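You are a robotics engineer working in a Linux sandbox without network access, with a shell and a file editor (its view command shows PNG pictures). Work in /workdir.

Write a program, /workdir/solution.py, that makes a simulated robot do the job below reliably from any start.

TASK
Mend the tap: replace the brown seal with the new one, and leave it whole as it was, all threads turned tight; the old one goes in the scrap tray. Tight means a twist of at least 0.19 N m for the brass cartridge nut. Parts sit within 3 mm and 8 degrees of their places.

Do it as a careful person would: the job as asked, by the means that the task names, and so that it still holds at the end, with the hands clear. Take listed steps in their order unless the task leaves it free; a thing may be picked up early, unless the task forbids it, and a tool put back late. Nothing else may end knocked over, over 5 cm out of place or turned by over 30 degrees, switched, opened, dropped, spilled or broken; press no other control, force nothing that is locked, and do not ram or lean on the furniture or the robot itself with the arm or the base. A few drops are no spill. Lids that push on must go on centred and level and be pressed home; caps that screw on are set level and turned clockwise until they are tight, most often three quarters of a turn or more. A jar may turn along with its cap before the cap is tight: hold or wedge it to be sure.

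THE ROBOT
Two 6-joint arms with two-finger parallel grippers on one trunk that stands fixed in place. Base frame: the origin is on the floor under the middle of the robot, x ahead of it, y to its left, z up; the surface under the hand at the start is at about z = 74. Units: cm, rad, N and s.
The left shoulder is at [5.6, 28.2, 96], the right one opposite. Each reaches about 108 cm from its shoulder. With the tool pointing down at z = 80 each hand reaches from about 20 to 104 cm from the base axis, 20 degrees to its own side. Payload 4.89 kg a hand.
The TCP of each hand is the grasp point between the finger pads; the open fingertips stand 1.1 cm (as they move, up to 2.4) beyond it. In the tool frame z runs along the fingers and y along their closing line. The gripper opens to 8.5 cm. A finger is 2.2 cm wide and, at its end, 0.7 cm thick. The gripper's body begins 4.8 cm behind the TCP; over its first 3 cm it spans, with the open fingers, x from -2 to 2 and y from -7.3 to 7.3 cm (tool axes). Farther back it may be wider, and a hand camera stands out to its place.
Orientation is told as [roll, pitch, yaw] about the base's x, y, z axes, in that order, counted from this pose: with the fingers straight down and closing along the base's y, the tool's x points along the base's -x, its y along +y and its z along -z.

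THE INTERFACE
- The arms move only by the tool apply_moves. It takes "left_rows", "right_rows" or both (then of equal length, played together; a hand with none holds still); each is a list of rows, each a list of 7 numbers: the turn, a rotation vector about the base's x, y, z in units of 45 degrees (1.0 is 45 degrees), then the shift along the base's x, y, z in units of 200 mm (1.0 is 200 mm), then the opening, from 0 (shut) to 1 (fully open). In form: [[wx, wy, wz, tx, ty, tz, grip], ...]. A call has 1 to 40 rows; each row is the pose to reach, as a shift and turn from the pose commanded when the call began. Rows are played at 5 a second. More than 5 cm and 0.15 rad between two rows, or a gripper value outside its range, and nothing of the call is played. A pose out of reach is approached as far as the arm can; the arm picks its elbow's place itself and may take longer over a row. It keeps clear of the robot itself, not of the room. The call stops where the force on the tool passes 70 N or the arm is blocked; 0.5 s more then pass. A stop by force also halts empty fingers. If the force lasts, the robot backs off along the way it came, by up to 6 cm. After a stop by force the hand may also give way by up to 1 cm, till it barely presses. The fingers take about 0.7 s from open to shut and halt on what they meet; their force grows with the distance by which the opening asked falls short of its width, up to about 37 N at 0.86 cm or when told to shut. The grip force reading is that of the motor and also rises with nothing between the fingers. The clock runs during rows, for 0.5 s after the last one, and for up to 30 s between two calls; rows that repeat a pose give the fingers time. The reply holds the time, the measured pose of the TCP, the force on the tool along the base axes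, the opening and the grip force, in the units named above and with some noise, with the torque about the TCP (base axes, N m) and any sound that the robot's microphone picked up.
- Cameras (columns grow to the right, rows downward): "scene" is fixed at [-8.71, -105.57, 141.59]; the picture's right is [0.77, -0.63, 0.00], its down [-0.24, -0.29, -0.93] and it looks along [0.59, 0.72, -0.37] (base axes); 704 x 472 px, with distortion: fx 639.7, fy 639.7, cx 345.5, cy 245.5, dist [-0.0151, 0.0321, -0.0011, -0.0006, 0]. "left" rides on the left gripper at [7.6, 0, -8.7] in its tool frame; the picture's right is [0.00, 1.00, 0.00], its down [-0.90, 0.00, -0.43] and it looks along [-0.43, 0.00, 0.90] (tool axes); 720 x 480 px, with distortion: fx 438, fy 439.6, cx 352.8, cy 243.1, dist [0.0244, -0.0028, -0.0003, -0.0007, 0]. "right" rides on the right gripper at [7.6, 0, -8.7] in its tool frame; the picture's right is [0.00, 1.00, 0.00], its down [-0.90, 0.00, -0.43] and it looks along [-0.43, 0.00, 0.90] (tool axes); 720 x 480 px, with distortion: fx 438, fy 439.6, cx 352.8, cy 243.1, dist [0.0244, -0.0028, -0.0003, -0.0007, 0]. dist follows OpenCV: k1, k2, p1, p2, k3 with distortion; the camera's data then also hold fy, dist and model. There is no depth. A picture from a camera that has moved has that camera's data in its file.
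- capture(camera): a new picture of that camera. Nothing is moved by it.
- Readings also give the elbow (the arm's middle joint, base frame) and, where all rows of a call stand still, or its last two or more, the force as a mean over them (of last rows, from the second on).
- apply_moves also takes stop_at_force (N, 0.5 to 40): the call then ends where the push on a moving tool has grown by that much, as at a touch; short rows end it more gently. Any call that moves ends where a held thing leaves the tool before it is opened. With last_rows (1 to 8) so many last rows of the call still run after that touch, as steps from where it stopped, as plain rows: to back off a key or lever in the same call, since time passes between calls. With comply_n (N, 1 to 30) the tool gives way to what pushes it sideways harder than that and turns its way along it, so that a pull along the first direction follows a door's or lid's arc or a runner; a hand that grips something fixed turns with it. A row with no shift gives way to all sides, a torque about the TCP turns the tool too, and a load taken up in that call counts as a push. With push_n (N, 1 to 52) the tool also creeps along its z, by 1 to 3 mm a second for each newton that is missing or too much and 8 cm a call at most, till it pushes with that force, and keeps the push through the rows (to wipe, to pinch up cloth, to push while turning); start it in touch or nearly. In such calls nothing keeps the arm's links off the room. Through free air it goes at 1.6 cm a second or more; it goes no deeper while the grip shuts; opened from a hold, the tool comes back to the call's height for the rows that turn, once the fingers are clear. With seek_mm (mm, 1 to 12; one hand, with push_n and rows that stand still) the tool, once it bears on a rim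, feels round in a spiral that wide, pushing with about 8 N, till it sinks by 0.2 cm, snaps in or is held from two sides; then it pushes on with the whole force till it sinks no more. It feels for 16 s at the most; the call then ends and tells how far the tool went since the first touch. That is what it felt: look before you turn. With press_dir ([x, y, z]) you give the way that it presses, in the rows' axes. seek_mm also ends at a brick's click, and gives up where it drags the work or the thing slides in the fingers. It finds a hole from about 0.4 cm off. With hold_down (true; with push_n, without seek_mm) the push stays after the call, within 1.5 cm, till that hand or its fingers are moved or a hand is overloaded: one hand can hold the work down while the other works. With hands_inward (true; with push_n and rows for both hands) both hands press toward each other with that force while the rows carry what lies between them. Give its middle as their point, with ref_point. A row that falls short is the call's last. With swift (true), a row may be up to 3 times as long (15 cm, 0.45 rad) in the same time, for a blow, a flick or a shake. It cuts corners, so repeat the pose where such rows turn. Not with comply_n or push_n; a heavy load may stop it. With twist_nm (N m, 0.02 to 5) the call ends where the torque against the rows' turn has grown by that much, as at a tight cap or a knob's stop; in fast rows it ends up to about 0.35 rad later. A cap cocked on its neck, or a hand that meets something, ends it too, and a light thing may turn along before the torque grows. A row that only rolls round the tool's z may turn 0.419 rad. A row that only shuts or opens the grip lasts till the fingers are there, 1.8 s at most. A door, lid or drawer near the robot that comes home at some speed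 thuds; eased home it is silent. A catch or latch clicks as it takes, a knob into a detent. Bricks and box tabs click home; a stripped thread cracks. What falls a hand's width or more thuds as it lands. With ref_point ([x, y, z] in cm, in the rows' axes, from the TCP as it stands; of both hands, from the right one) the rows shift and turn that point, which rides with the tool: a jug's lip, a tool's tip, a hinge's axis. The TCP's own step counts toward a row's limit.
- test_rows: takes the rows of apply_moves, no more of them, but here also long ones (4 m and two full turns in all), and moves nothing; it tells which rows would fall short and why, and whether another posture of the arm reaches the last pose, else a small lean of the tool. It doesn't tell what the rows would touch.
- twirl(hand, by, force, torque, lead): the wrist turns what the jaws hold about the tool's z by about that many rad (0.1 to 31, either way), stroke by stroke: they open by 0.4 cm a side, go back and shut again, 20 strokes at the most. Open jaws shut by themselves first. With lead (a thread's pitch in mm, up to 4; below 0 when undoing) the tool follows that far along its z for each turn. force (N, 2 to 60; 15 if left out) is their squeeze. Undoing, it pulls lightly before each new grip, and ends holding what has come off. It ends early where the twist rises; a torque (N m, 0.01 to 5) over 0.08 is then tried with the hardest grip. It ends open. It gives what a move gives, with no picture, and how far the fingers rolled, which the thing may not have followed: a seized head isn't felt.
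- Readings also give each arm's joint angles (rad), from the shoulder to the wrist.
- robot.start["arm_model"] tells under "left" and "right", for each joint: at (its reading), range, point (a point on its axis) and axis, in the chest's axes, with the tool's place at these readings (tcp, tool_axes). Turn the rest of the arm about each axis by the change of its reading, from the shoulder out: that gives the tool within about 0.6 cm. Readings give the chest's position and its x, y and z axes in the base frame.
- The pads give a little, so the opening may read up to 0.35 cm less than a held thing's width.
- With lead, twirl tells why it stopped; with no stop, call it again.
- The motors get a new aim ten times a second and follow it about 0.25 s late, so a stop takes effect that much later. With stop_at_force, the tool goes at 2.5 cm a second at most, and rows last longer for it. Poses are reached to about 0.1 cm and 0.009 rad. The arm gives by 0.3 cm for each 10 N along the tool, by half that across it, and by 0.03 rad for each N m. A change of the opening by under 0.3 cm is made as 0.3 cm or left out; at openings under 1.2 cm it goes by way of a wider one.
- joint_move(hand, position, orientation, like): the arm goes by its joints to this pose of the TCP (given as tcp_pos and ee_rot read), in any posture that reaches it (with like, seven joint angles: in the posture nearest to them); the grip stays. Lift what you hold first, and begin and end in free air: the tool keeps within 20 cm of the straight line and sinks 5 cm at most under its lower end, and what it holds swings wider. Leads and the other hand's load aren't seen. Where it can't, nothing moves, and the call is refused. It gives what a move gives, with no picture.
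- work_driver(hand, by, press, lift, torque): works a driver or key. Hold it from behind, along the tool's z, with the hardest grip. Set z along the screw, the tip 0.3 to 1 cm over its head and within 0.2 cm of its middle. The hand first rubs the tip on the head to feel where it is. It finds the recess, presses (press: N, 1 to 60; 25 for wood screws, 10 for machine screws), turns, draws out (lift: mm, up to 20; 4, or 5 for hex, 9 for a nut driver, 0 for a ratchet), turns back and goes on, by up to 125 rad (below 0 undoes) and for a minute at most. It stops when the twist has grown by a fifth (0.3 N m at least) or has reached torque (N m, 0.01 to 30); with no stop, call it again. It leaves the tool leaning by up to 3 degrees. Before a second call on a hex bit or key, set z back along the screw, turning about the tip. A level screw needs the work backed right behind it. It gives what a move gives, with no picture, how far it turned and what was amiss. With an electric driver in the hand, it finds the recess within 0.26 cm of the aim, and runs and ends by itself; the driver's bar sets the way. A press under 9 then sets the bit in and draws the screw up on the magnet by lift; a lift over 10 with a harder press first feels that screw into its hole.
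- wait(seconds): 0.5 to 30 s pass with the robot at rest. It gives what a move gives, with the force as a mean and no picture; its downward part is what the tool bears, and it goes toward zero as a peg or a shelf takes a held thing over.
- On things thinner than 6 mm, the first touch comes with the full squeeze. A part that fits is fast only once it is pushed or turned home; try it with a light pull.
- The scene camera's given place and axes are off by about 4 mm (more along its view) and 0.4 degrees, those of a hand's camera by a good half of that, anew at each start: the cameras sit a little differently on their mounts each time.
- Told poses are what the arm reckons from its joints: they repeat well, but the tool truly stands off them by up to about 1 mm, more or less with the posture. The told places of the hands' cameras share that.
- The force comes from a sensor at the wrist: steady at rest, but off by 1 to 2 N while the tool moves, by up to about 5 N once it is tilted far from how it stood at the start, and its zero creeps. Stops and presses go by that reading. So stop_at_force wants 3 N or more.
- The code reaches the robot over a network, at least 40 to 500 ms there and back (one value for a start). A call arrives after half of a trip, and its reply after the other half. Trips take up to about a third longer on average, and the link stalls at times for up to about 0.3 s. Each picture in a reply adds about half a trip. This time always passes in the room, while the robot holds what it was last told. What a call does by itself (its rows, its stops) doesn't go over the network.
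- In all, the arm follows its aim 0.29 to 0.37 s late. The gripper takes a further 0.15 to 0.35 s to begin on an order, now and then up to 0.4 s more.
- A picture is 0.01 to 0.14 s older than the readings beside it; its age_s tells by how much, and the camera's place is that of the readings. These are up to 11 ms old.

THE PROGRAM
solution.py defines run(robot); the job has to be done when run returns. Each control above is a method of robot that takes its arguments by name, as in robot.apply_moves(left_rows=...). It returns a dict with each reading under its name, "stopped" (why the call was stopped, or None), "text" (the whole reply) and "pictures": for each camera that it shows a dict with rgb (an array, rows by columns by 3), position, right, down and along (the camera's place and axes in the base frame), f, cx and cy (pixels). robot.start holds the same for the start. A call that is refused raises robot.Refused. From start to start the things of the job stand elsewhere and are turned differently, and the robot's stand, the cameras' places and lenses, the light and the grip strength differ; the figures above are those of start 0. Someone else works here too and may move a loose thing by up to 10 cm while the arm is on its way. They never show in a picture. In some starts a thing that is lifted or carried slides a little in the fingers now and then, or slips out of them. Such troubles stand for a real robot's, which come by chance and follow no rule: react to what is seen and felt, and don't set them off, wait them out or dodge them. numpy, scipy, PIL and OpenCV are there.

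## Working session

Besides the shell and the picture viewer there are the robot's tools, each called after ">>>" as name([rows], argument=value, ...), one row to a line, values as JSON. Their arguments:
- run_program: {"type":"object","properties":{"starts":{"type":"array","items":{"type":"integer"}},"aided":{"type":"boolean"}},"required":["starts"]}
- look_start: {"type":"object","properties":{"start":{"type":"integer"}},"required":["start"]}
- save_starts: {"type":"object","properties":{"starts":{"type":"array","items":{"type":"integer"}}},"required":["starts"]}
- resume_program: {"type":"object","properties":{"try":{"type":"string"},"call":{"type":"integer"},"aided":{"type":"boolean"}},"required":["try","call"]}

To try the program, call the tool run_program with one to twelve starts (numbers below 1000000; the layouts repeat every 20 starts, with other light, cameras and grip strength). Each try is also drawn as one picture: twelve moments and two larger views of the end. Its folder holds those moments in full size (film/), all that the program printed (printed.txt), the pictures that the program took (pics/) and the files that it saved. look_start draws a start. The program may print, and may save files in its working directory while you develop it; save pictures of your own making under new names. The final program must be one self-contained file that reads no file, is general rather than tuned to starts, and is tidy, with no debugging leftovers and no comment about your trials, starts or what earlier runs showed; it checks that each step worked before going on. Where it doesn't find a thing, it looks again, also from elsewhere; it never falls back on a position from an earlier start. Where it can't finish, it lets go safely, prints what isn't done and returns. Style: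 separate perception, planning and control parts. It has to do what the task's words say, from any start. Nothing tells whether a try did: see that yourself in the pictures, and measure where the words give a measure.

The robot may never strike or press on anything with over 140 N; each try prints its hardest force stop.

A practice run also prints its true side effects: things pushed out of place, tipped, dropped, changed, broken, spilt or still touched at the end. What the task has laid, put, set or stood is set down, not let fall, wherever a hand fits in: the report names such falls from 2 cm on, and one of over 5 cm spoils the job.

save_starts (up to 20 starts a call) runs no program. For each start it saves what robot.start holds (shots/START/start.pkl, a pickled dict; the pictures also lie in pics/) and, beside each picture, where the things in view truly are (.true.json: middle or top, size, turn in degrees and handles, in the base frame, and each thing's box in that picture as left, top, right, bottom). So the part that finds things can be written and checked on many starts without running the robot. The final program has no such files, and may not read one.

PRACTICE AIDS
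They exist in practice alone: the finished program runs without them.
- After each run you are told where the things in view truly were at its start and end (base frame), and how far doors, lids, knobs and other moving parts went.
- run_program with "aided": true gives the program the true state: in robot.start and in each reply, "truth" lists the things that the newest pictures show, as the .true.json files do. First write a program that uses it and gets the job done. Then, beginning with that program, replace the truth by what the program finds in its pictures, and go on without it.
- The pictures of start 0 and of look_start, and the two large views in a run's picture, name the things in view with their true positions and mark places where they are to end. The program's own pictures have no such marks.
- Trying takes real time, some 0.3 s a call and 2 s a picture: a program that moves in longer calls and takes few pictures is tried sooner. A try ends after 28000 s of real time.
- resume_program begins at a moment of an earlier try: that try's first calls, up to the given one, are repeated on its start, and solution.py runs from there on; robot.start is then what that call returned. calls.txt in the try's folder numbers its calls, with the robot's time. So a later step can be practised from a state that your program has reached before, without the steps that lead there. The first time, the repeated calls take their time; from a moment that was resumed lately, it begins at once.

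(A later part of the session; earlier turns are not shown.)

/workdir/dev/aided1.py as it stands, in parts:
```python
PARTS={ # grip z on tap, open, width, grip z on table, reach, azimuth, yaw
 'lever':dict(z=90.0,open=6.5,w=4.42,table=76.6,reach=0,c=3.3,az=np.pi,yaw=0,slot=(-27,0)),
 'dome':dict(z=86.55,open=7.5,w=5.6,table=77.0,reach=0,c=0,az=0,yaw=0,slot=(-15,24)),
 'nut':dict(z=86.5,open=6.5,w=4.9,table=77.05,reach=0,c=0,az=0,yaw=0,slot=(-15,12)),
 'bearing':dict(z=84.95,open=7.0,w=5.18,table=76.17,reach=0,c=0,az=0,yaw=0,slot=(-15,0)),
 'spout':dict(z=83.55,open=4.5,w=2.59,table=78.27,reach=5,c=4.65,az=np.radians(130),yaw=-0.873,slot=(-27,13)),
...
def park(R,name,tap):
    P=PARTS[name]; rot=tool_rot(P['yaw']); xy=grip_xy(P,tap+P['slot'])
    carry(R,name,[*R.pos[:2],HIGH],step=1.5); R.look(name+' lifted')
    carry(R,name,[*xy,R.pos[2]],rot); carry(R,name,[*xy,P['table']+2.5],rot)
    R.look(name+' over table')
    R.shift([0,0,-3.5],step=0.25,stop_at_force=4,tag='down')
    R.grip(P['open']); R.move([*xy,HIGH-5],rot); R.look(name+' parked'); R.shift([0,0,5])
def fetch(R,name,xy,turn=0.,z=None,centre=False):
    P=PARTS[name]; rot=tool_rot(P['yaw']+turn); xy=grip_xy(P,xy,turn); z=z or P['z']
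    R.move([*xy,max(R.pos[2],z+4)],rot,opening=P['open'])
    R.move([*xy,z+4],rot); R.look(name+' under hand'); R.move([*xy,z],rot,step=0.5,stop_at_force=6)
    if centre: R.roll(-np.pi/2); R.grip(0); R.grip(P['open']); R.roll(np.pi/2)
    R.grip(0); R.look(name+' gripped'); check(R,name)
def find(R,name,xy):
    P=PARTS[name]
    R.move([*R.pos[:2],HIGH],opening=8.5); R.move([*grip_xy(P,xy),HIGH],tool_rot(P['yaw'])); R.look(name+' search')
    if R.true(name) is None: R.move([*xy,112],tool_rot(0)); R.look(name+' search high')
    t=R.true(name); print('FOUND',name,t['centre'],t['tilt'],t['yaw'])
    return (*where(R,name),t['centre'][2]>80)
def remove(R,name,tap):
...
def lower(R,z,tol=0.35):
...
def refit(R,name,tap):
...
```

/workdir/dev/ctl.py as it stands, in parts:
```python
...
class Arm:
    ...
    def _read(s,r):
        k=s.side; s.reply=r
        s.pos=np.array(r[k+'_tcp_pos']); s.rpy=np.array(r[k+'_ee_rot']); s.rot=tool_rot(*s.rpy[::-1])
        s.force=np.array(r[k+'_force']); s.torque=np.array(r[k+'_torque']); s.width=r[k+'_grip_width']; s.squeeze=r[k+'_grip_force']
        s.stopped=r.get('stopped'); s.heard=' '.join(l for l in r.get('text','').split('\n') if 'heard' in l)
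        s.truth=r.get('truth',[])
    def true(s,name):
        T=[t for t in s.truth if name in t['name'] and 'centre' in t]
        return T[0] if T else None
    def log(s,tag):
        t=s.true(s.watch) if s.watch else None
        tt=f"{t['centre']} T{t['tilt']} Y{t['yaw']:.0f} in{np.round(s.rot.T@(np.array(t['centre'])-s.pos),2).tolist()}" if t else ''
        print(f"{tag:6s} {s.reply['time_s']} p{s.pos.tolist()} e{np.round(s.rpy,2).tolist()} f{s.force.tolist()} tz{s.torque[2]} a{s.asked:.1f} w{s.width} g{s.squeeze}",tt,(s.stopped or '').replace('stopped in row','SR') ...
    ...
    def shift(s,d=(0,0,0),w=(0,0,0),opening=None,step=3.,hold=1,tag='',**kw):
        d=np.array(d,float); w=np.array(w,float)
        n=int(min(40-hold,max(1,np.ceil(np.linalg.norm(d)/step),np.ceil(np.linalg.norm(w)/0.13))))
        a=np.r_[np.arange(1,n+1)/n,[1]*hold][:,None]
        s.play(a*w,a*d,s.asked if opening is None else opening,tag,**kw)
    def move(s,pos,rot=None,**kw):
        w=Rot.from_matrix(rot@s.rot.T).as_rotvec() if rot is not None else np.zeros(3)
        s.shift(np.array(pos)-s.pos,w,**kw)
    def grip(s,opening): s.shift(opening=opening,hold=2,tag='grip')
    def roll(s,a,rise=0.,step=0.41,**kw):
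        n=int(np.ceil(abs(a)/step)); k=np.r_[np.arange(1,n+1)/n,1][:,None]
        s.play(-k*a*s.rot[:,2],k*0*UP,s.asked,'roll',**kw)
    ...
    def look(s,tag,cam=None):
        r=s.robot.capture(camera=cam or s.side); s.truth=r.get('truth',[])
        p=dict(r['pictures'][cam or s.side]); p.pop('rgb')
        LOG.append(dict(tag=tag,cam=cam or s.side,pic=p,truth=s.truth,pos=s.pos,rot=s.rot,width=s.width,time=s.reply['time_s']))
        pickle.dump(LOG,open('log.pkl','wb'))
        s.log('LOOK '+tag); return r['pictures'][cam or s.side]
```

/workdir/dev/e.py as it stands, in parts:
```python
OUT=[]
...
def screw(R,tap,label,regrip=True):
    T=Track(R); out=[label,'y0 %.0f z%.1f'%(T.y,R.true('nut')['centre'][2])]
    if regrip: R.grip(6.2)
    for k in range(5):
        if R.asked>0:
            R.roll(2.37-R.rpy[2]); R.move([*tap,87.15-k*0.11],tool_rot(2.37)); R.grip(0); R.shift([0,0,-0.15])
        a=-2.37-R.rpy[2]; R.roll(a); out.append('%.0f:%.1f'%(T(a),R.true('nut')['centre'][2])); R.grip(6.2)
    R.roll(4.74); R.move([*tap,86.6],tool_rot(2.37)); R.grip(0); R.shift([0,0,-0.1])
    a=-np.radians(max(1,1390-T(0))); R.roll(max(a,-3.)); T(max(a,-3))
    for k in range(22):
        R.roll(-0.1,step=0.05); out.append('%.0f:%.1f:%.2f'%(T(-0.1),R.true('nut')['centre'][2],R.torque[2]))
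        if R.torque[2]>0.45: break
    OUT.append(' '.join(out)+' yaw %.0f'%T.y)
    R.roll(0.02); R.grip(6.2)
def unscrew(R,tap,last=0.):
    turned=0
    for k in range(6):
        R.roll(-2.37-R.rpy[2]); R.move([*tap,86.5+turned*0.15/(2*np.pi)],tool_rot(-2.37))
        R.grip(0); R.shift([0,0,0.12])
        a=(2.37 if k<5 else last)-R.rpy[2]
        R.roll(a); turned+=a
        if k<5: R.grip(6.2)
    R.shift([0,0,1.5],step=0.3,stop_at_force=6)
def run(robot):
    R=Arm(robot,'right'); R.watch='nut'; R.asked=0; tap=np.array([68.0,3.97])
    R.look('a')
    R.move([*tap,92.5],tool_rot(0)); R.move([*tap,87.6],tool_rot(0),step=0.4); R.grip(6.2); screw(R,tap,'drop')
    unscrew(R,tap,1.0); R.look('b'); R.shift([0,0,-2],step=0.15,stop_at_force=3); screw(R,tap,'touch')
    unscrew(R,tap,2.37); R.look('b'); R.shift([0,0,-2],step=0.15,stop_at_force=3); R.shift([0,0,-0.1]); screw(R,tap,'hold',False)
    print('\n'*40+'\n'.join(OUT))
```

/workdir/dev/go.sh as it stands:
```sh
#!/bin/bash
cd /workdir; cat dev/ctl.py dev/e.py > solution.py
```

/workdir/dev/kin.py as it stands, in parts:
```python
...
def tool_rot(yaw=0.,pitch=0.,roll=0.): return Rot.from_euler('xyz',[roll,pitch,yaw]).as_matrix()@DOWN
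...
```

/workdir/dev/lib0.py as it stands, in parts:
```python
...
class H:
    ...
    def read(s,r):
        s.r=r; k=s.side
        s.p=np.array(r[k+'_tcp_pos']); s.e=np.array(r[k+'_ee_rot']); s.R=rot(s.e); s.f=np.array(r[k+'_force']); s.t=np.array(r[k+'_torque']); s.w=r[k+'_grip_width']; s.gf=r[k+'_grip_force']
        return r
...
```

>>> resume_program(try="027_start0", call=249, aided=true)

```text
start 0: the program ran to its end; ended at 871 s after 226 calls; force stops 1, the hardest at 75 N; side effects: none; picture: runs/030_start0/film.png
truly, at the start (base frame, cm): new seal middle [73.6, -24.3, 75.7], turned -114.0 degrees; chrome spout middle [65.0, 7.6, 81.0], turned -140.0 degrees; white bearing ring middle [68.0, 4.0, 83.2], turned -90.0 degrees; chrome dome middle [68.0, 4.0, 85.4], turned -90.0 degrees; tap lever middle [64.7, 4.0, 88.7], turned -90.0 degrees; brown seal middle [68.0, 4.0, 79.0], turned -90.0 degrees; scrap tray top [71.0, 34.0, 74.4], turned -90.0 degrees; scrap tray middle [71.0, 34.0, 75.2], turned -90.0 degrees; seal rest middle [73.6, -24.3, 74.7], turned -114.0 degrees
truly, at the end (base frame, cm): new seal middle [68.0, 4.0, 78.9], turned -91.0 degrees; chrome spout middle [38.0, 20.6, 75.7], turned -140.0 degrees; white bearing ring middle [53.0, 4.0, 74.3], turned -88.0 degrees; chrome dome middle [53.0, 28.0, 75.8], turned -90.0 degrees; blue cartridge middle [68.0, 4.0, 86.0], turned -139.0 degrees; brass cartridge nut middle [53.1, 16.0, 75.5], turned -38.0 degrees; tap lever middle [37.8, 4.0, 75.3], turned -90.0 degrees; brown seal middle [71.1, 33.2, 74.7], turned -90.0 degrees; scrap tray top [71.0, 34.0, 74.4], turned -90.0 degrees; seal rest middle [73.7, -24.2, 74.7], turned -114.0 degrees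; scrap tray middle [71.0, 34.0, 75.2], turned -90.0 degrees; flow meter middle [61.2, 60.9, 79.3], turned -90.0 degrees; tap leaflet middle [92.2, -32.3, 87.3], turned -86.0 degrees; flow meter middle [61.2, 67.5, 79.3], turned -90.0 degrees
5 [53.1, 16.0, 75.5] T0 Y-38 in[-2.03, -19.02, 11.36]  
grip   853.6 p[68.0, 3.97, 86.83] e[-0.0, 0.0, -2.36] f[0.0, -0.8, -0.2] tz0.01 a6.2 w6.25 g0.0 [53.1, 16.0, 75.5] T0 Y-38 in[-2.03, -19.02, 11.37]  
roll   857.0 p[68.02, 3.97, 86.54] e[0.0, -0.0, 2.38] f[0.4, -0.9, -0.2] tz0.0 a6.2 w6.25 g0.1 [53.1, 16.0, 75.5] T0 Y-38 in[-19.04, 1.65, 11.14]  
       858.2 p[68.01, 3.98, 86.59] e[-0.0, 0.0, 2.37] f[0.5, -0.7, -0.5] tz0.01 a6.2 w6.25 g0.0 [53.1, 16.0, 75.5] T0 Y-38 in[-19.1, 1.78, 11.04]  
grip   860.4 p[67.99, 3.95, 86.63] e[-0.0, 0.0, 2.37] f[-2.0, -3.4, 1.5] tz0.02 a0.0 w3.92 g37.1 [53.1, 16.0, 75.5] T0 Y-38 in[-19.1, 1.69, 11.09]  
       861.5 p[67.99, 3.95, 86.64] e[-0.0, 0.0, 2.37] f[-2.6, -3.8, 3.0] tz0.06 a0.0 w3.92 g36.0 [53.1, 16.0, 75.5] T0 Y-38 in[-19.12, 1.69, 11.08]  
roll   862.7 p[67.99, 3.96, 86.65] e[0.0, 0.0, 2.37] f[-2.0, -3.7, 4.5] tz0.49 a0.0 w3.89 g36.1 [53.1, 16.0, 75.5] T0 Y-38 in[-19.11, 1.71, 11.09]  
roll   864.8 p[68.02, 3.93, 86.83] e[-0.0, 0.0, 2.27] f[0.0, -2.6, 7.0] tz0.39 a0.0 w3.44 g37.0 [53.1, 16.0, 75.5] T0 Y-38 in[-18.89, 3.75, 11.22]  
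roll   866.1 p[68.03, 3.94, 86.83] e[-0.0, 0.01, 2.17] f[0.3, -3.7, 7.1] tz0.45 a0.0 w3.44 g37.1 [53.1, 16.0, 75.5] T0 Y-38 in[-18.46, 5.49, 11.21]  
roll   867.5 p[68.03, 3.94, 86.83] e[0.0, 0.0, 2.07] f[-1.8, -5.6, 7.9] tz0.47 a0.0 w3.44 g36.5 [53.1, 16.0, 75.5] T0 Y-38 in[-17.77, 7.37, 11.26]  
roll   868.7 p[68.03, 3.94, 86.83] e[-0.0, 0.0, 2.07] f[-1.8, -5.5, 9.1] tz0.03 a0.0 w3.44 g36.7 [53.1, 16.0, 75.5] T0 Y-38 in[-17.75, 7.43, 11.24]  
grip   871.1 p[68.03, 3.93, 86.83] e[-0.0, 0.0, 2.07] f[0.0, -1.0, -0.5] tz0.01 a6.2 w6.25 g0.0 [53.1, 16.0, 75.5] T0 Y-38 in[-17.77, 7.42, 11.23]  








































drop y0 -38 z75.5 360:75.5 720:75.5 1080:75.5 1440:75.5 1800:75.5 1800:75.5:0.31 1800:75.5:0.41 1800:75.5:0.42 1800:75.5:0.43 1800:75.5:0.42 1800:75.5:0.43 1800:75.5:0.44 1800:75.5:0.45 1800:75.5:0.40 1800:75.5:0.42 1800:75.5:0.49 yaw -38
touch y0 -38 z75.5 360:75.5 720:75.5 1080:75.5 1440:75.5 1800:75.5 1800:75.5:0.41 1800:75.5:0.44 1800:75.5:0.44 1800:75.5:0.44 1800:75.5:0.43 1800:75.5:0.43 1800:75.5:0.44 1800:75.5:0.42 1800:75.5:0.44 1800:75.5:0.44 1800:75.5:0.43 1800:75.5:0.43 1800:75.5:0.44 1800:75.5:0.44 1800:75.5:0.44 1800:75.5:0.44 1800:75.5:0.43 1800:75.5:0.45 1800:75.5:0.44 1800:75.5:0.43 1800:75.5:0.44 1800:75.5:0.43 yaw -38
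hold y0 -38 z75.5 360:75.5 720:75.5 1080:75.5 1440:75.5 1800:75.5 1800:75.5:0.39 1800:75.5:0.45 1800:75.5:0.47 yaw -38
```

```bash
cd /workdir; head -5 runs/030_start0/printed.txt | cut -c1-220; sed -n '225,252p' runs/030_start0/calls.txt | tr '\n' ';'; echo; sed -n '225,252p' runs/027_start0/calls.txt | tr '\n' ';'; diff <(head -249 runs/030_start0/calls.txt) <(head -249 runs/027_start0/calls.txt) | head -5;  grep -n "^LOOK" runs/027_start0/printed.txt | sed -n 38,62p | cut -c1-100
```

```text
LOOK a 421.1 p[67.92, 3.9, 101.56] e[-0.0, -0.01, 0.01] f[-0.4, -0.4, -0.5] tz0.0 a0.0 w0.0 g26.7 [53.1, 16.0, 75.5] T0 Y-38 in[14.89, 12.28, 25.93]  
       423.1 p[68.01, 3.97, 92.5] e[0.0, 0.0, 0.0] f[-0.1, -0.6, -0.3] tz0.0 a0.0 w0.0 g27.0 [53.1, 16.0, 75.5] T0 Y-38 in[14.91, 12.03, 17.0]  
       426.7 p[68.18, 4.01, 91.53] e[0.01, -0.02, 0.0] f[-2.9, -0.9, 4.2] tz0.0 a0.0 w0.0 g27.3 [53.1, 16.0, 75.5] T0 Y-38 in[15.37, 11.88, 15.84] SR 14  force on the tool passed its limit at 75 N  
grip   429.3 p[68.17, 4.0, 91.52] e[0.01, -0.02, 0.0] f[0.0, -0.4, -0.5] tz0.01 a6.2 w6.25 g0.0 [53.1, 16.0, 75.5] T0 Y-38 in[15.36, 11.89, 15.83]  
grip   430.6 p[68.17, 4.0, 91.52] e[0.01, -0.02, 0.0] f[0.1, -0.3, -0.5] tz0.0 a6.2 w6.25 g0.0 [53.1, 16.0, 75.5] T0 Y-38 in[15.36, 11.89, 15.83]  
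225 382.7 s apply_moves;226 382.8 s capture;227 385.3 s apply_moves;228 387.4 s apply_moves;229 387.6 s capture;230 388.8 s apply_moves;231 392.1 s apply_moves;232 392.3 s capture;233 394.5 s apply_moves;234 396.3 s apply_moves;235 397.6 s apply_moves;236 400.0 s apply_moves;237 400.1 s capture;238 401.4 s apply_moves;239 403.4 s apply_moves;240 403.5 s capture;241 406.1 s apply_moves;242 407.9 s apply_moves;243 410.3 s apply_moves;244 412.4 s apply_moves;245 414.2 s apply_moves;246 416.4 s apply_moves;247 416.5 s capture;248 418.8 s apply_moves;249 421.1 s apply_moves;250 421.2 s capture;251 423.1 s apply_moves;252 426.7 s apply_moves;
225 384.1 s apply_moves;226 384.2 s capture;227 386.6 s apply_moves;228 388.8 s apply_moves;229 388.9 s capture;230 390.2 s apply_moves;231 394.9 s apply_moves;232 395.0 s capture;233 396.8 s apply_moves;234 398.6 s apply_moves;235 400.2 s apply_moves;236 402.6 s apply_moves;237 402.7 s capture;238 404.6 s apply_moves;239 406.6 s apply_moves;240 406.7 s capture;241 409.3 s apply_moves;242 411.1 s apply_moves;243 413.7 s apply_moves;244 415.5 s apply_moves;245 417.3 s apply_moves;246 419.1 s apply_moves;247 419.2 s capture;248 421.4 s apply_moves;249 423.8 s apply_moves;250 423.9 s capture;251 425.1 s apply_moves;252 428.7 s apply_moves;119,249c119,249
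< 119 199.4 s apply_moves
< 120 201.5 s apply_moves
< 121 201.7 s capture
< 122 204.8 s apply_moves
166:LOOK tray low 272.1 p[71.04, 33.78, 81.13] e[-0.0, 0.7, 1.57] f[0.4, 1.2, 1.9] tz-0.03 a3.2 w3.3
168:LOOK tray down 276.1 p[71.08, 33.83, 76.95] e[-0.0, 0.7, 1.57] f[0.2, 1.4, 3.1] tz-0.03 a3.2 w3.
171:LOOK tray after 280.0 p[71.03, 33.82, 88.97] e[-0.0, 0.7, 1.57] f[0.9, 1.6, 1.4] tz-0.08 a6.3 w6
175:LOOK seal search 288.9 p[63.01, -16.05, 104.97] e[-0.0, 0.0, -0.0] f[0.0, -0.7, -0.2] tz-0.01 a8
178:LOOK seal near 295.7 p[73.22, -25.25, 83.23] e[0.0, 0.9, -1.99] f[1.3, -0.1, -1.1] tz0.16 a8.5 w
181:LOOK seal at 300.9 p[73.21, -25.2, 76.96] e[0.0, 0.9, -1.99] f[1.3, -0.3, -1.0] tz0.17 a7.0 w7.0
185:LOOK seal lifted 306.4 p[73.22, -25.21, 78.45] e[-0.0, 0.9, -1.99] f[1.3, -0.1, -1.9] tz0.15 a3.
189:LOOK seal over stem 312.9 p[67.97, 2.92, 91.76] e[0.0, 0.91, -1.57] f[1.8, -0.6, -0.4] tz0.23 a3
192:LOOK seal popped 315.6 p[67.98, 2.92, 89.15] e[0.0, 0.9, -1.57] f[1.6, -0.5, -0.8] tz0.23 a3.2 w
198:LOOK seal seated True 325.1 p[68.05, 3.1, 80.05] e[0.0, 0.91, -1.57] f[2.0, -0.3, 0.0] tz0.22 a3
201:LOOK seal after 329.0 p[68.07, 3.09, 95.06] e[0.0, 0.9, -1.57] f[1.5, -0.5, -1.5] tz0.19 a6.5 w6
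206:LOOK spout search 338.2 p[37.8, 20.78, 94.97] e[0.0, -0.0, -0.88] f[0.8, -0.7, -0.8] tz0.0 a8.5 
210:LOOK spout under hand 342.2 p[37.78, 20.83, 82.25] e[-0.01, 0.0, -0.87] f[0.2, -0.1, -0.1] tz0.0
213:LOOK spout gripped 347.0 p[37.75, 20.86, 78.26] e[0.0, -0.0, -0.88] f[0.3, -0.2, 0.0] tz0.01 a0.
216:LOOK spout over tap 352.5 p[64.86, 7.73, 95.02] e[0.0, 0.0, -0.88] f[-0.6, 0.1, -2.7] tz0.0 a0.0
220:LOOK spout seated True 360.2 p[64.8, 7.77, 83.57] e[-0.0, 0.0, -0.87] f[0.2, -0.2, -2.2] tz-0.01
225:LOOK bearing search 368.0 p[52.98, 3.91, 94.98] e[0.0, 0.0, -0.0] f[0.7, -0.4, -0.5] tz0.0 a8.5 
229:LOOK bearing under hand 372.0 p[52.97, 4.02, 80.21] e[0.0, 0.0, -0.0] f[0.2, -0.8, 0.1] tz0.0 a7
236:LOOK bearing gripped 384.1 p[53.01, 4.04, 76.18] e[0.0, 0.0, 0.0] f[-0.4, -0.6, -0.3] tz0.0 a0.0
239:LOOK bearing over tap 388.8 p[67.98, 3.94, 94.98] e[0.0, -0.01, -0.0] f[-0.2, -0.6, -0.6] tz0.01
243:LOOK bearing seated True 394.9 p[68.05, 3.92, 84.97] e[-0.0, 0.01, -0.0] f[0.1, -0.8, 0.5] tz0.0
248:LOOK nut search 402.6 p[53.06, 15.99, 95.01] e[0.0, 0.0, -0.0] f[0.1, -1.1, -0.5] tz0.01 a8.5 w8
252:LOOK nut under hand 406.6 p[53.11, 15.99, 81.02] e[-0.0, -0.0, 0.0] f[0.0, -0.5, -0.2] tz0.01 a6
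259:LOOK nut gripped 419.1 p[53.13, 15.98, 77.1] e[-0.0, 0.0, 0.0] f[0.2, -0.2, -0.3] tz0.01 a0.0 w4
262:LOOK nut over tap 423.8 p[67.95, 3.95, 95.03] e[-0.0, 0.0, 0.0] f[-0.4, -0.6, -1.5] tz0.01 a0.0 
```

View /workdir/runs/030_start0/film.png

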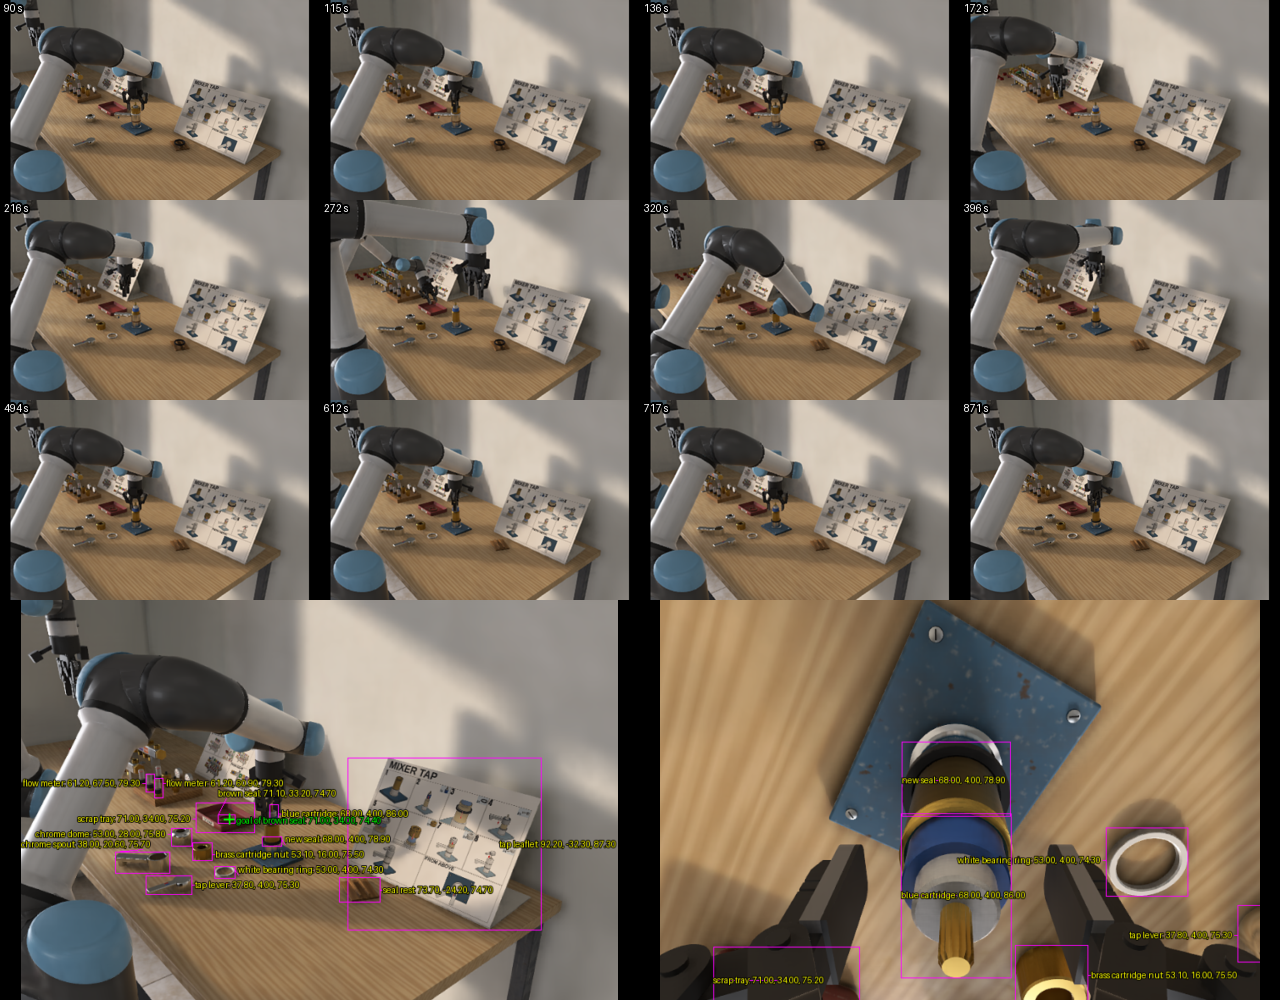

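```bash
cd /workdir; python - <<'E'
s=open('dev/e.py').read()
i=s.index('def run(')
s=s[:i]+'''def run(robot):
    R=Arm(robot,'right'); R.watch='nut'; R.asked=0; tap=np.array([68.0,3.97])
    R.look('a'); R.grip(6.2)
    unscrew(R,tap,0.); R.look('b')
    R.move([*tap,87.6],tool_rot(0),step=0.4); R.grip(6.2); screw(R,tap,'drop')
    unscrew(R,tap,1.0); R.look('b'); R.shift([0,0,-2],step=0.15,stop_at_force=3); screw(R,tap,'touch')
    unscrew(R,tap,2.37); R.look('b'); R.shift([0,0,-2],step=0.15,stop_at_force=3); R.shift([0,0,-0.1]); screw(R,tap,'hold',False)
    print('\\n'*40+'\\n'.join(OUT))
'''
open('dev/e.py','w').write(s)
E
dev/go.sh
```

```text
(no output)
```

>>> resume_program(try="027_start0", call=61, aided=true)

```text
start 0: the program ran to its end; ended at 625 s after 272 calls; force stops 0; side effects: none; picture: runs/031_start0/film.png
truly, at the start (base frame, cm): new seal middle [73.6, -24.3, 75.7], turned -114.0 degrees; chrome spout middle [65.0, 7.6, 81.0], turned -140.0 degrees; white bearing ring middle [68.0, 4.0, 83.2], turned -90.0 degrees; chrome dome middle [68.0, 4.0, 85.4], turned -90.0 degrees; tap lever middle [64.7, 4.0, 88.7], turned -90.0 degrees; brown seal middle [68.0, 4.0, 79.0], turned -90.0 degrees; scrap tray top [71.0, 34.0, 74.4], turned -90.0 degrees; scrap tray middle [71.0, 34.0, 75.2], turned -90.0 degrees; seal rest middle [73.6, -24.3, 74.7], turned -114.0 degrees
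truly, at the end (base frame, cm): new seal middle [73.6, -24.3, 75.7], turned -114.0 degrees; chrome spout middle [65.0, 7.6, 81.0], turned -141.0 degrees; white bearing ring middle [68.0, 4.0, 83.2], turned -91.0 degrees; chrome dome middle [53.0, 28.0, 75.8], turned -90.0 degrees; blue cartridge middle [68.0, 4.0, 86.0], turned -90.0 degrees; brass cartridge nut middle [68.0, 4.0, 85.0], turned 159.0 degrees; tap lever middle [37.8, 4.0, 75.3], turned -90.0 degrees; brown seal middle [68.0, 4.0, 79.0], turned -91.0 degrees; scrap tray top [71.0, 34.0, 74.4], turned -90.0 degrees; seal rest middle [73.6, -24.3, 74.7], turned -114.0 degrees; scrap tray middle [71.0, 34.0, 75.2], turned -90.0 degrees; flow meter middle [61.2, 60.9, 79.3], turned -90.0 degrees; tap leaflet middle [92.2, -32.3, 87.3], turned -86.0 degrees; flow meter middle [61.2, 67.5, 79.3], turned -90.0 degrees
 0.0, 0.79] f[0.0, 0.2, -0.4] tz0.05 a0.0 w4.92 g36.0 [68.0, 4.0, 85.0] T0 Y-157 in[0.0, 0.02, 1.51]  
roll   610.7 p[68.02, 3.97, 86.49] e[0.0, 0.0, 0.7] f[-1.5, 0.6, 0.4] tz0.04 a0.0 w4.92 g36.6 [68.0, 4.0, 85.0] T0 Y-163 in[-0.01, 0.03, 1.49]  
roll   612.1 p[68.02, 3.97, 86.48] e[0.0, 0.0, 0.6] f[2.2, -3.0, -0.2] tz-0.03 a0.0 w4.92 g36.5 [68.0, 4.0, 85.0] T0 Y-168 in[-0.0, 0.04, 1.48]  
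roll   613.5 p[68.03, 3.97, 86.47] e[0.0, 0.0, 0.5] f[-0.8, 0.8, -0.2] tz0.05 a0.0 w4.92 g36.8 [68.0, 4.0, 85.0] T0 Y-174 in[0.01, 0.04, 1.47]  
roll   614.8 p[68.03, 3.97, 86.45] e[0.0, 0.0, 0.4] f[1.0, -2.2, 0.0] tz-0.05 a0.0 w4.92 g36.3 [68.0, 4.0, 85.0] T0 Y-180 in[0.01, 0.04, 1.45]  
roll   616.2 p[68.03, 3.96, 86.45] e[0.0, 0.0, 0.3] f[-0.7, -0.9, -0.2] tz0.02 a0.0 w4.92 g36.2 [68.0, 4.0, 85.0] T0 Y174 in[0.01, 0.05, 1.45]  
roll   617.6 p[68.03, 3.96, 86.45] e[-0.0, 0.0, 0.2] f[-0.2, -0.3, -0.6] tz0.03 a0.0 w4.92 g36.2 [68.0, 4.0, 85.0] T0 Y169 in[0.02, 0.05, 1.45]  
roll   619.8 p[68.03, 3.96, 86.46] e[-0.0, 0.0, 0.1] f[-0.8, -3.0, -0.6] tz-0.03 a0.0 w4.92 g36.7 [68.0, 4.0, 85.0] T0 Y163 in[0.02, 0.05, 1.46]  
roll   621.2 p[68.06, 3.95, 86.46] e[0.0, 0.0, 0.01] f[1.2, -0.8, -0.2] tz0.51 a0.0 w4.92 g36.1 [68.0, 4.0, 85.0] T0 Y159 in[0.06, 0.05, 1.46]  
roll   622.4 p[68.06, 3.95, 86.46] e[0.0, 0.0, 0.01] f[2.5, -2.2, -0.2] tz0.07 a0.0 w4.92 g36.6 [68.0, 4.0, 85.0] T0 Y159 in[0.06, 0.05, 1.46]  
grip   624.9 p[67.94, 3.95, 86.48] e[0.0, 0.0, 0.01] f[0.5, -0.6, -0.2] tz0.02 a6.2 w6.25 g0.1 [68.0, 4.0, 85.0] T0 Y159 in[-0.06, 0.05, 1.48]  








































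drop y0 -37 z85.7 271:85.5 544:85.4 815:85.3 1087:85.2 1358:85.1 1396:85.1:0.03 1402:85.1:0.04 1408:85.1:0.00 1414:85.1:0.04 1419:85.1:0.03 1425:85.1:0.04 1431:85.1:0.02 1436:85.1:0.04 1442:85.0:0.02 1448:85.0:-0.05 1454:85.0:-0.04 1459:85.0:0.03 1465:85.0:0.04 1471:85.0:0.03 1477:85.0:0.01 1483:85.0:0.05 1486:85.0:0.72 yaw -83
touch y0 27 z86.1 271:85.5 543:85.4 814:85.3 1085:85.2 1357:85.1 1396:85.1:0.04 1402:85.1:0.02 1407:85.1:0.05 1413:85.1:0.05 1418:85.1:0.01 1424:85.1:0.04 1430:85.1:0.03 1436:85.1:0.03 1442:85.0:-0.01 1446:85.0:0.61 yaw 21
hold y0 -150 z85.6 271:85.5 543:85.4 815:85.3 1086:85.2 1357:85.1 1396:85.1:0.06 1401:85.1:0.04 1407:85.1:0.03 1413:85.1:-0.02 1419:85.1:-0.01 1424:85.1:-0.02 1430:85.1:0.04 1436:85.1:0.04 1441:85.0:0.05 1447:85.0:0.05 1453:85.0:0.04 1458:85.0:-0.03 1464:85.0:0.05 1470:85.0:-0.05 1476:85.0:0.02 1481:85.0:0.03 1487:85.0:-0.03 1491:85.0:0.51 yaw 159
```

```bash
cd /workdir; python - <<'E'
s=open('dev/e.py').read()
i=s.index('def run(')
a=open('dev/aided1.py').read()
a=a[:a.index('def run(')].replace('def unscrew(','def unscrew0(')
s=a+s[:i].replace("    R.shift([0,0,1.5],step=0.3,stop_at_force=6)\n","    if lift: R.shift([0,0,1.5],step=0.3,stop_at_force=6)\n").replace("last=0.):","last=0.,lift=True):").replace('range(22)','range(40)')
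open('dev/thr.py','w').write(s)
s+='''def prof(R,step,n,stop=0.6):
    out=[]
    for k in range(n):
        R.roll(step,step=0.04); t=R.true('nut'); out.append(f"{t['yaw']:.0f}:{R.torque[2]:.2f}")
        if abs(R.torque[2])>stop: break
    return ' '.join(out)
def run(robot):
    R=Arm(robot,'right'); R.watch='nut'; R.asked=0; tap=np.array([68.0,3.97])
    R.look('a'); R.grip(6.2)
    unscrew(R,tap,0.,False); screw(R,tap,'nolift')
    unscrew(R,tap,0.); R.look('b'); R.shift([0,0,-2],step=0.15,stop_at_force=3); R.grip(6.2); R.move([*tap,87.1])
    for k in range(3):
        r=robot.twirl(hand='right',by=31,force=20,torque=0.35,lead=1.5); R._read(r); R.asked=R.width; R.log('twirl'); OUT.append(' '.join(l for l in r['text'].split('\\n') if 'roll' in l or 'stop' in l)[:400]+str(R.true('nut')))
        if r['stopped']: break
    R.roll(-R.rpy[2]); R.grip(0); OUT.append(prof(R,0.08,7)); R.grip(6.2)
    unscrew(R,tap,0.); park(R,'nut',tap); remove(R,'bearing',tap)
    R.watch='nut'; xy,turn,_=find(R,'nut',tap+PARTS['nut']['slot']); fetch(R,'nut',xy,0,77.05,True); R.move([*xy,95]); R.move([*tap,95]); R.move([*tap,92.5]); lower(R,87.3); screw(R,tap,'noring')
    print('\\n'*40+'\\n'.join(OUT))
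'''
open('dev/e.py','w').write(s)
E
dev/go.sh
```

```text
(no output)
```

>>> resume_program(try="027_start0", call=61, aided=true)

```text
start 0: the program ran to its end; ended at 733 s after 274 calls; force stops 0; side effects: none; picture: runs/032_start0/film.png
truly, at the start (base frame, cm): new seal middle [73.6, -24.3, 75.7], turned -114.0 degrees; chrome spout middle [65.0, 7.6, 81.0], turned -140.0 degrees; white bearing ring middle [68.0, 4.0, 83.2], turned -90.0 degrees; chrome dome middle [68.0, 4.0, 85.4], turned -90.0 degrees; tap lever middle [64.7, 4.0, 88.7], turned -90.0 degrees; brown seal middle [68.0, 4.0, 79.0], turned -90.0 degrees; scrap tray top [71.0, 34.0, 74.4], turned -90.0 degrees; scrap tray middle [71.0, 34.0, 75.2], turned -90.0 degrees; seal rest middle [73.6, -24.3, 74.7], turned -114.0 degrees
truly, at the end (base frame, cm): new seal middle [73.6, -24.3, 75.7], turned -114.0 degrees; chrome spout middle [65.0, 7.5, 81.0], turned -140.0 degrees; white bearing ring middle [53.0, 4.0, 74.3], turned -91.0 degrees; chrome dome middle [53.0, 28.0, 75.8], turned -90.0 degrees; blue cartridge middle [68.0, 4.0, 86.0], turned -90.0 degrees; brass cartridge nut middle [68.0, 4.0, 85.0], turned 3.0 degrees; tap lever middle [37.8, 4.0, 75.3], turned -90.0 degrees; brown seal middle [68.0, 4.0, 79.0], turned -90.0 degrees; scrap tray top [71.0, 34.0, 74.4], turned -90.0 degrees; seal rest middle [73.6, -24.3, 74.7], turned -114.0 degrees; scrap tray middle [71.0, 34.0, 75.2], turned -90.0 degrees; flow meter middle [61.2, 60.9, 79.3], turned -90.0 degrees; tap leaflet middle [92.2, -32.3, 87.3], turned -86.0 degrees; flow meter middle [61.2, 67.5, 79.3], turned -90.0 degrees
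Y43 in[-0.03, -0.01, 1.5]  
roll   720.0 p[67.99, 3.97, 86.6] e[0.0, 0.0, 1.51] f[0.1, -1.0, 2.9] tz0.05 a0.0 w4.88 g36.5 [68.0, 4.0, 85.1] T0 Y38 in[-0.04, -0.01, 1.5]  
roll   721.4 p[67.99, 3.97, 86.6] e[0.0, 0.0, 1.41] f[0.3, -0.6, 2.6] tz0.04 a0.0 w4.88 g35.9 [68.0, 4.0, 85.1] T0 Y32 in[-0.04, -0.01, 1.5]  
roll   722.8 p[67.99, 3.97, 86.6] e[0.0, 0.0, 1.32] f[0.0, -0.9, 2.2] tz0.12 a0.0 w4.88 g36.9 [68.0, 4.0, 85.1] T0 Y26 in[-0.04, -0.0, 1.5]  
roll   724.1 p[67.99, 3.97, 86.59] e[0.0, 0.0, 1.22] f[0.3, -0.3, 2.7] tz0.2 a0.0 w4.88 g36.1 [68.0, 4.0, 85.1] T0 Y21 in[-0.04, 0.0, 1.49]  
roll   725.5 p[67.99, 3.97, 86.59] e[0.0, 0.0, 1.12] f[0.7, -0.9, 2.8] tz0.27 a0.0 w4.88 g36.4 [68.0, 4.0, 85.1] T0 Y15 in[-0.04, 0.0, 1.49]  
roll   726.9 p[67.99, 3.97, 86.59] e[0.0, 0.0, 1.02] f[0.4, -1.6, 3.0] tz0.33 a0.0 w4.88 g36.7 [68.0, 4.0, 85.1] T0 Y10 in[-0.04, 0.01, 1.49]  
roll   728.3 p[67.99, 3.97, 86.59] e[0.0, 0.0, 0.92] f[0.9, -1.0, 2.7] tz0.35 a0.0 w4.88 g36.6 [68.0, 4.0, 85.0] T0 Y4 in[-0.04, 0.01, 1.59]  
roll   729.6 p[68.0, 3.99, 86.56] e[-0.0, 0.0, 0.83] f[1.1, -1.2, 2.2] tz0.58 a0.0 w4.92 g36.4 [68.0, 4.0, 85.0] T0 Y3 in[-0.02, 0.01, 1.56]  
roll   730.8 p[68.0, 3.98, 86.56] e[-0.0, 0.0, 0.83] f[0.2, -0.8, 2.7] tz0.09 a0.0 w4.92 g36.4 [68.0, 4.0, 85.0] T0 Y3 in[-0.02, 0.02, 1.56]  
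grip   732.6 p[68.02, 3.97, 86.45] e[-0.0, 0.0, 0.83] f[0.3, -0.9, 0.0] tz0.0 a6.2 w6.25 g0.1 [68.0, 4.0, 85.0] T0 Y3 in[-0.02, 0.04, 1.45]  








































nolift y0 -38 z85.7 272:85.5 544:85.4 815:85.3 1086:85.2 1357:85.1 1396:85.1:0.04 1402:85.1:0.02 1407:85.1:0.00 1413:85.1:0.04 1419:85.1:0.02 1425:85.1:0.02 1430:85.1:-0.01 1436:85.1:-0.04 1442:85.1:0.05 1448:85.1:0.00 1453:85.1:0.04 1459:85.0:0.01 1465:85.0:-0.04 1471:85.0:-0.04 1477:85.0:-0.04 1482:85.0:0.04 1485:85.0:0.59 yaw -83
fingers rolled: 17.802{'name': 'brass cartridge nut', 'centre': [68.0, 4.0, 85.2], 'size': [4.9, 4.9, 3.0], 'yaw': 28.0, 'tilt': 0, 'foot_top_z': [83.7, 86.7]}
fingers rolled: 8.203 stopped: the twist at the wrist rose to the torque asked for{'name': 'brass cartridge nut', 'centre': [68.0, 4.0, 85.0], 'size': [4.9, 4.9, 3.0], 'yaw': -80.0, 'tilt': 0, 'foot_top_z': [83.5, 86.5]}
-76:-0.01 -71:-0.03 -66:-0.04 -62:-0.01 -58:0.04 -53:0.05 -48:0.05
noring y0 5 z85.7 272:85.5 543:85.4 815:85.3 1087:85.2 1358:85.1 1396:85.1:0.05 1402:85.1:0.05 1407:85.1:0.05 1413:85.1:0.04 1419:85.1:0.12 1424:85.1:0.20 1430:85.1:0.27 1435:85.1:0.33 1441:85.0:0.35 1442:85.0:0.58 yaw 3
```

```bash
cd /workdir; grep -n "LOOK nut gripped" -A22 runs/032_start0/printed.txt | tail -24 | cut -c1-170; cp dev/thr.py dev/e.py; cat >> dev/e.py <<'E'
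def put_nut(R,tap,label):
    R.watch='nut'; xy,turn,_=find(R,'nut',tap+PARTS['nut']['slot']); fetch(R,'nut',xy,0,77.05,True); R.move([*xy,95]); R.move([*tap,95]); R.move([*tap,92.5]); lower(R,87.3); screw(R,tap,label)
def run(robot):
    R=Arm(robot,'right'); R.watch='nut'; R.asked=0; tap=np.array([68.0,3.97])
    R.look('a'); R.grip(6.2)
    unscrew(R,tap,0.); park(R,'nut',tap); remove(R,'bearing',tap)
    put_nut(R,tap,'noring1')
    unscrew(R,tap,0.,False); screw(R,tap,'noring nolift')
    unscrew(R,tap,0.); R.look('b'); R.shift([0,0,-2],step=0.15,stop_at_force=3); screw(R,tap,'noring touch')
    unscrew(R,tap,0.); park(R,'nut',tap); refit(R,'bearing',tap); put_nut(R,tap,'ring')
    print('\n'*40+'\n'.join(OUT))
E
dev/go.sh
```

```text
224:LOOK nut gripped 630.1 p[53.01, 16.06, 77.03] e[0.0, 0.0, -0.0] f[0.1, -0.2, -0.1] tz0.02 a0.0 w4.88 g36.8 [53.0, 16.1, 75.5] T0 Y5 in[0.01, 0.04, 1.53]  
225-       632.5 p[52.97, 15.99, 95.07] e[-0.0, 0.0, -0.0] f[-0.1, -0.8, -1.2] tz-0.01 a0.0 w4.88 g37.2 [53.0, 16.0, 93.5] T0 Y5 in[-0.03, 0.01, 1.57]  
226-       634.9 p[68.02, 3.94, 94.88] e[0.0, 0.0, -0.0] f[-0.1, -0.2, -1.2] tz0.02 a0.0 w4.88 g36.3 [68.0, 4.0, 93.4] T0 Y5 in[0.02, 0.06, 1.48]  
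227-       636.0 p[68.0, 3.96, 92.59] e[0.0, 0.0, -0.0] f[-0.3, -0.6, -0.7] tz0.02 a0.0 w4.88 g37.0 [68.0, 4.0, 91.1] T0 Y5 in[0.0, 0.04, 1.49]  
228-lower  639.8 p[68.0, 3.95, 87.2] e[0.0, 0.0, -0.0] f[0.2, -0.4, -0.1] tz0.01 a0.0 w4.88 g36.4 [68.0, 4.0, 85.7] T0 Y5 in[0.0, 0.05, 1.5] SR 16  force on the tool chan
229-grip   641.6 p[68.0, 3.95, 87.2] e[0.0, 0.0, -0.0] f[0.0, -0.2, 0.2] tz0.01 a6.2 w6.25 g0.1 [68.0, 4.0, 85.7] T0 Y5 in[0.0, 0.05, 1.5]  
230-roll   643.8 p[68.0, 3.95, 87.2] e[0.0, 0.0, 2.37] f[0.1, -0.7, -0.1] tz0.0 a6.2 w6.25 g0.0 [68.0, 4.0, 85.7] T0 Y5 in[-0.03, -0.04, 1.5]  
231-       644.9 p[68.0, 3.95, 87.21] e[0.0, 0.0, 2.37] f[0.4, -0.6, -0.2] tz0.01 a6.2 w6.25 g0.1 [68.0, 4.0, 85.7] T0 Y5 in[-0.03, -0.04, 1.51]  
232-grip   647.4 p[68.0, 3.95, 87.15] e[0.0, 0.0, 2.37] f[-0.1, -0.6, -0.1] tz0.01 a0.0 w4.88 g36.4 [68.0, 4.0, 85.7] T0 Y5 in[-0.03, -0.04, 1.45]  
233-       648.5 p[68.0, 3.95, 87.15] e[0.0, 0.0, 2.37] f[0.1, -0.8, 2.2] tz0.0 a0.0 w4.88 g36.7 [68.0, 4.0, 85.7] T0 Y5 in[-0.03, -0.04, 1.45]  
234-roll   651.9 p[68.01, 3.96, 87.0] e[-0.0, -0.0, -2.37] f[0.6, -0.2, 0.5] tz0.04 a0.0 w4.88 g36.8 [68.0, 4.0, 85.5] T0 Y93 in[0.02, -0.03, 1.5]  
235-grip   653.7 p[68.01, 3.96, 87.0] e[-0.0, -0.0, -2.37] f[0.5, -0.1, 0.2] tz0.0 a6.2 w6.25 g0.0 [68.0, 4.0, 85.5] T0 Y93 in[0.02, -0.03, 1.5]  
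236-roll   657.1 p[68.01, 3.96, 87.0] e[0.0, -0.0, 2.37] f[0.4, -0.4, -0.1] tz0.02 a6.2 w6.25 g0.0 [68.0, 4.0, 85.5] T0 Y93 in[-0.03, -0.03, 1.5]  
237-       658.2 p[68.01, 3.96, 87.01] e[0.0, -0.0, 2.37] f[0.1, -0.4, -0.4] tz0.02 a6.2 w6.25 g0.0 [68.0, 4.0, 85.5] T0 Y93 in[-0.03, -0.03, 1.51]  
238-grip   660.2 p[67.96, 4.01, 87.02] e[0.0, 0.0, 2.37] f[0.1, -0.2, -0.2] tz0.01 a0.0 w4.92 g36.6 [68.0, 4.0, 85.5] T0 Y93 in[0.03, -0.03, 1.52]  
239-       661.4 p[67.96, 4.01, 87.02] e[0.0, 0.0, 2.37] f[0.2, -0.5, 2.3] tz0.01 a0.0 w4.92 g36.0 [68.0, 4.0, 85.5] T0 Y93 in[0.03, -0.03, 1.52]  
240-roll   664.8 p[67.96, 3.91, 86.93] e[-0.0, -0.0, -2.37] f[-2.4, -3.5, 3.3] tz0.05 a0.0 w4.92 g35.9 [68.0, 4.0, 85.4] T0 Y-178 in[0.1, -0.03, 1.53]  
241-grip   667.0 p[67.96, 3.91, 86.93] e[-0.0, -0.0, -2.37] f[0.3, -0.7, 0.2] tz0.0 a6.2 w6.25 g0.2 [68.0, 4.0, 85.4] T0 Y-178 in[0.1, -0.03, 1.53]  
242-roll   670.3 p[67.99, 3.95, 86.86] e[0.01, 0.0, 2.38] f[0.3, -0.9, 0.3] tz0.0 a6.2 w6.25 g0.1 [68.0, 4.0, 85.4] T0 Y-178 in[-0.03, -0.05, 1.46]  
243-       671.5 p[68.02, 3.96, 86.98] e[-0.0, 0.0, 2.37] f[0.0, -0.6, -0.4] tz0.0 a6.2 w6.25 g0.1 [68.0, 4.0, 85.4] T0 Y-178 in[-0.04, -0.01, 1.58]  
244-grip   673.5 p[67.99, 3.96, 86.97] e[-0.0, -0.0, 2.37] f[0.1, -0.8, 0.0] tz0.01 a0.0 w4.92 g35.7 [68.0, 4.0, 85.4] T0 Y-178 in[-0.01, -0.03, 1.57]  
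245-       674.7 p[67.99, 3.96, 86.97] e[-0.0, -0.0, 2.37] f[-0.5, -1.3, 3.8] tz0.01 a0.0 w4.92 g36.5 [68.0, 4.0, 85.4] T0 Y-178 in[-0.02, -0.03, 1.57]  
246-roll   678.0 p[67.96, 3.95, 86.85] e[-0.0, -0.0, -2.37] f[-1.8, -3.4, 3.3] tz0.04 a0.0 w4.92 g35.8 [68.0, 4.0, 85.3] T0 Y-90 in[0.07, -0.0, 1.55]  
```

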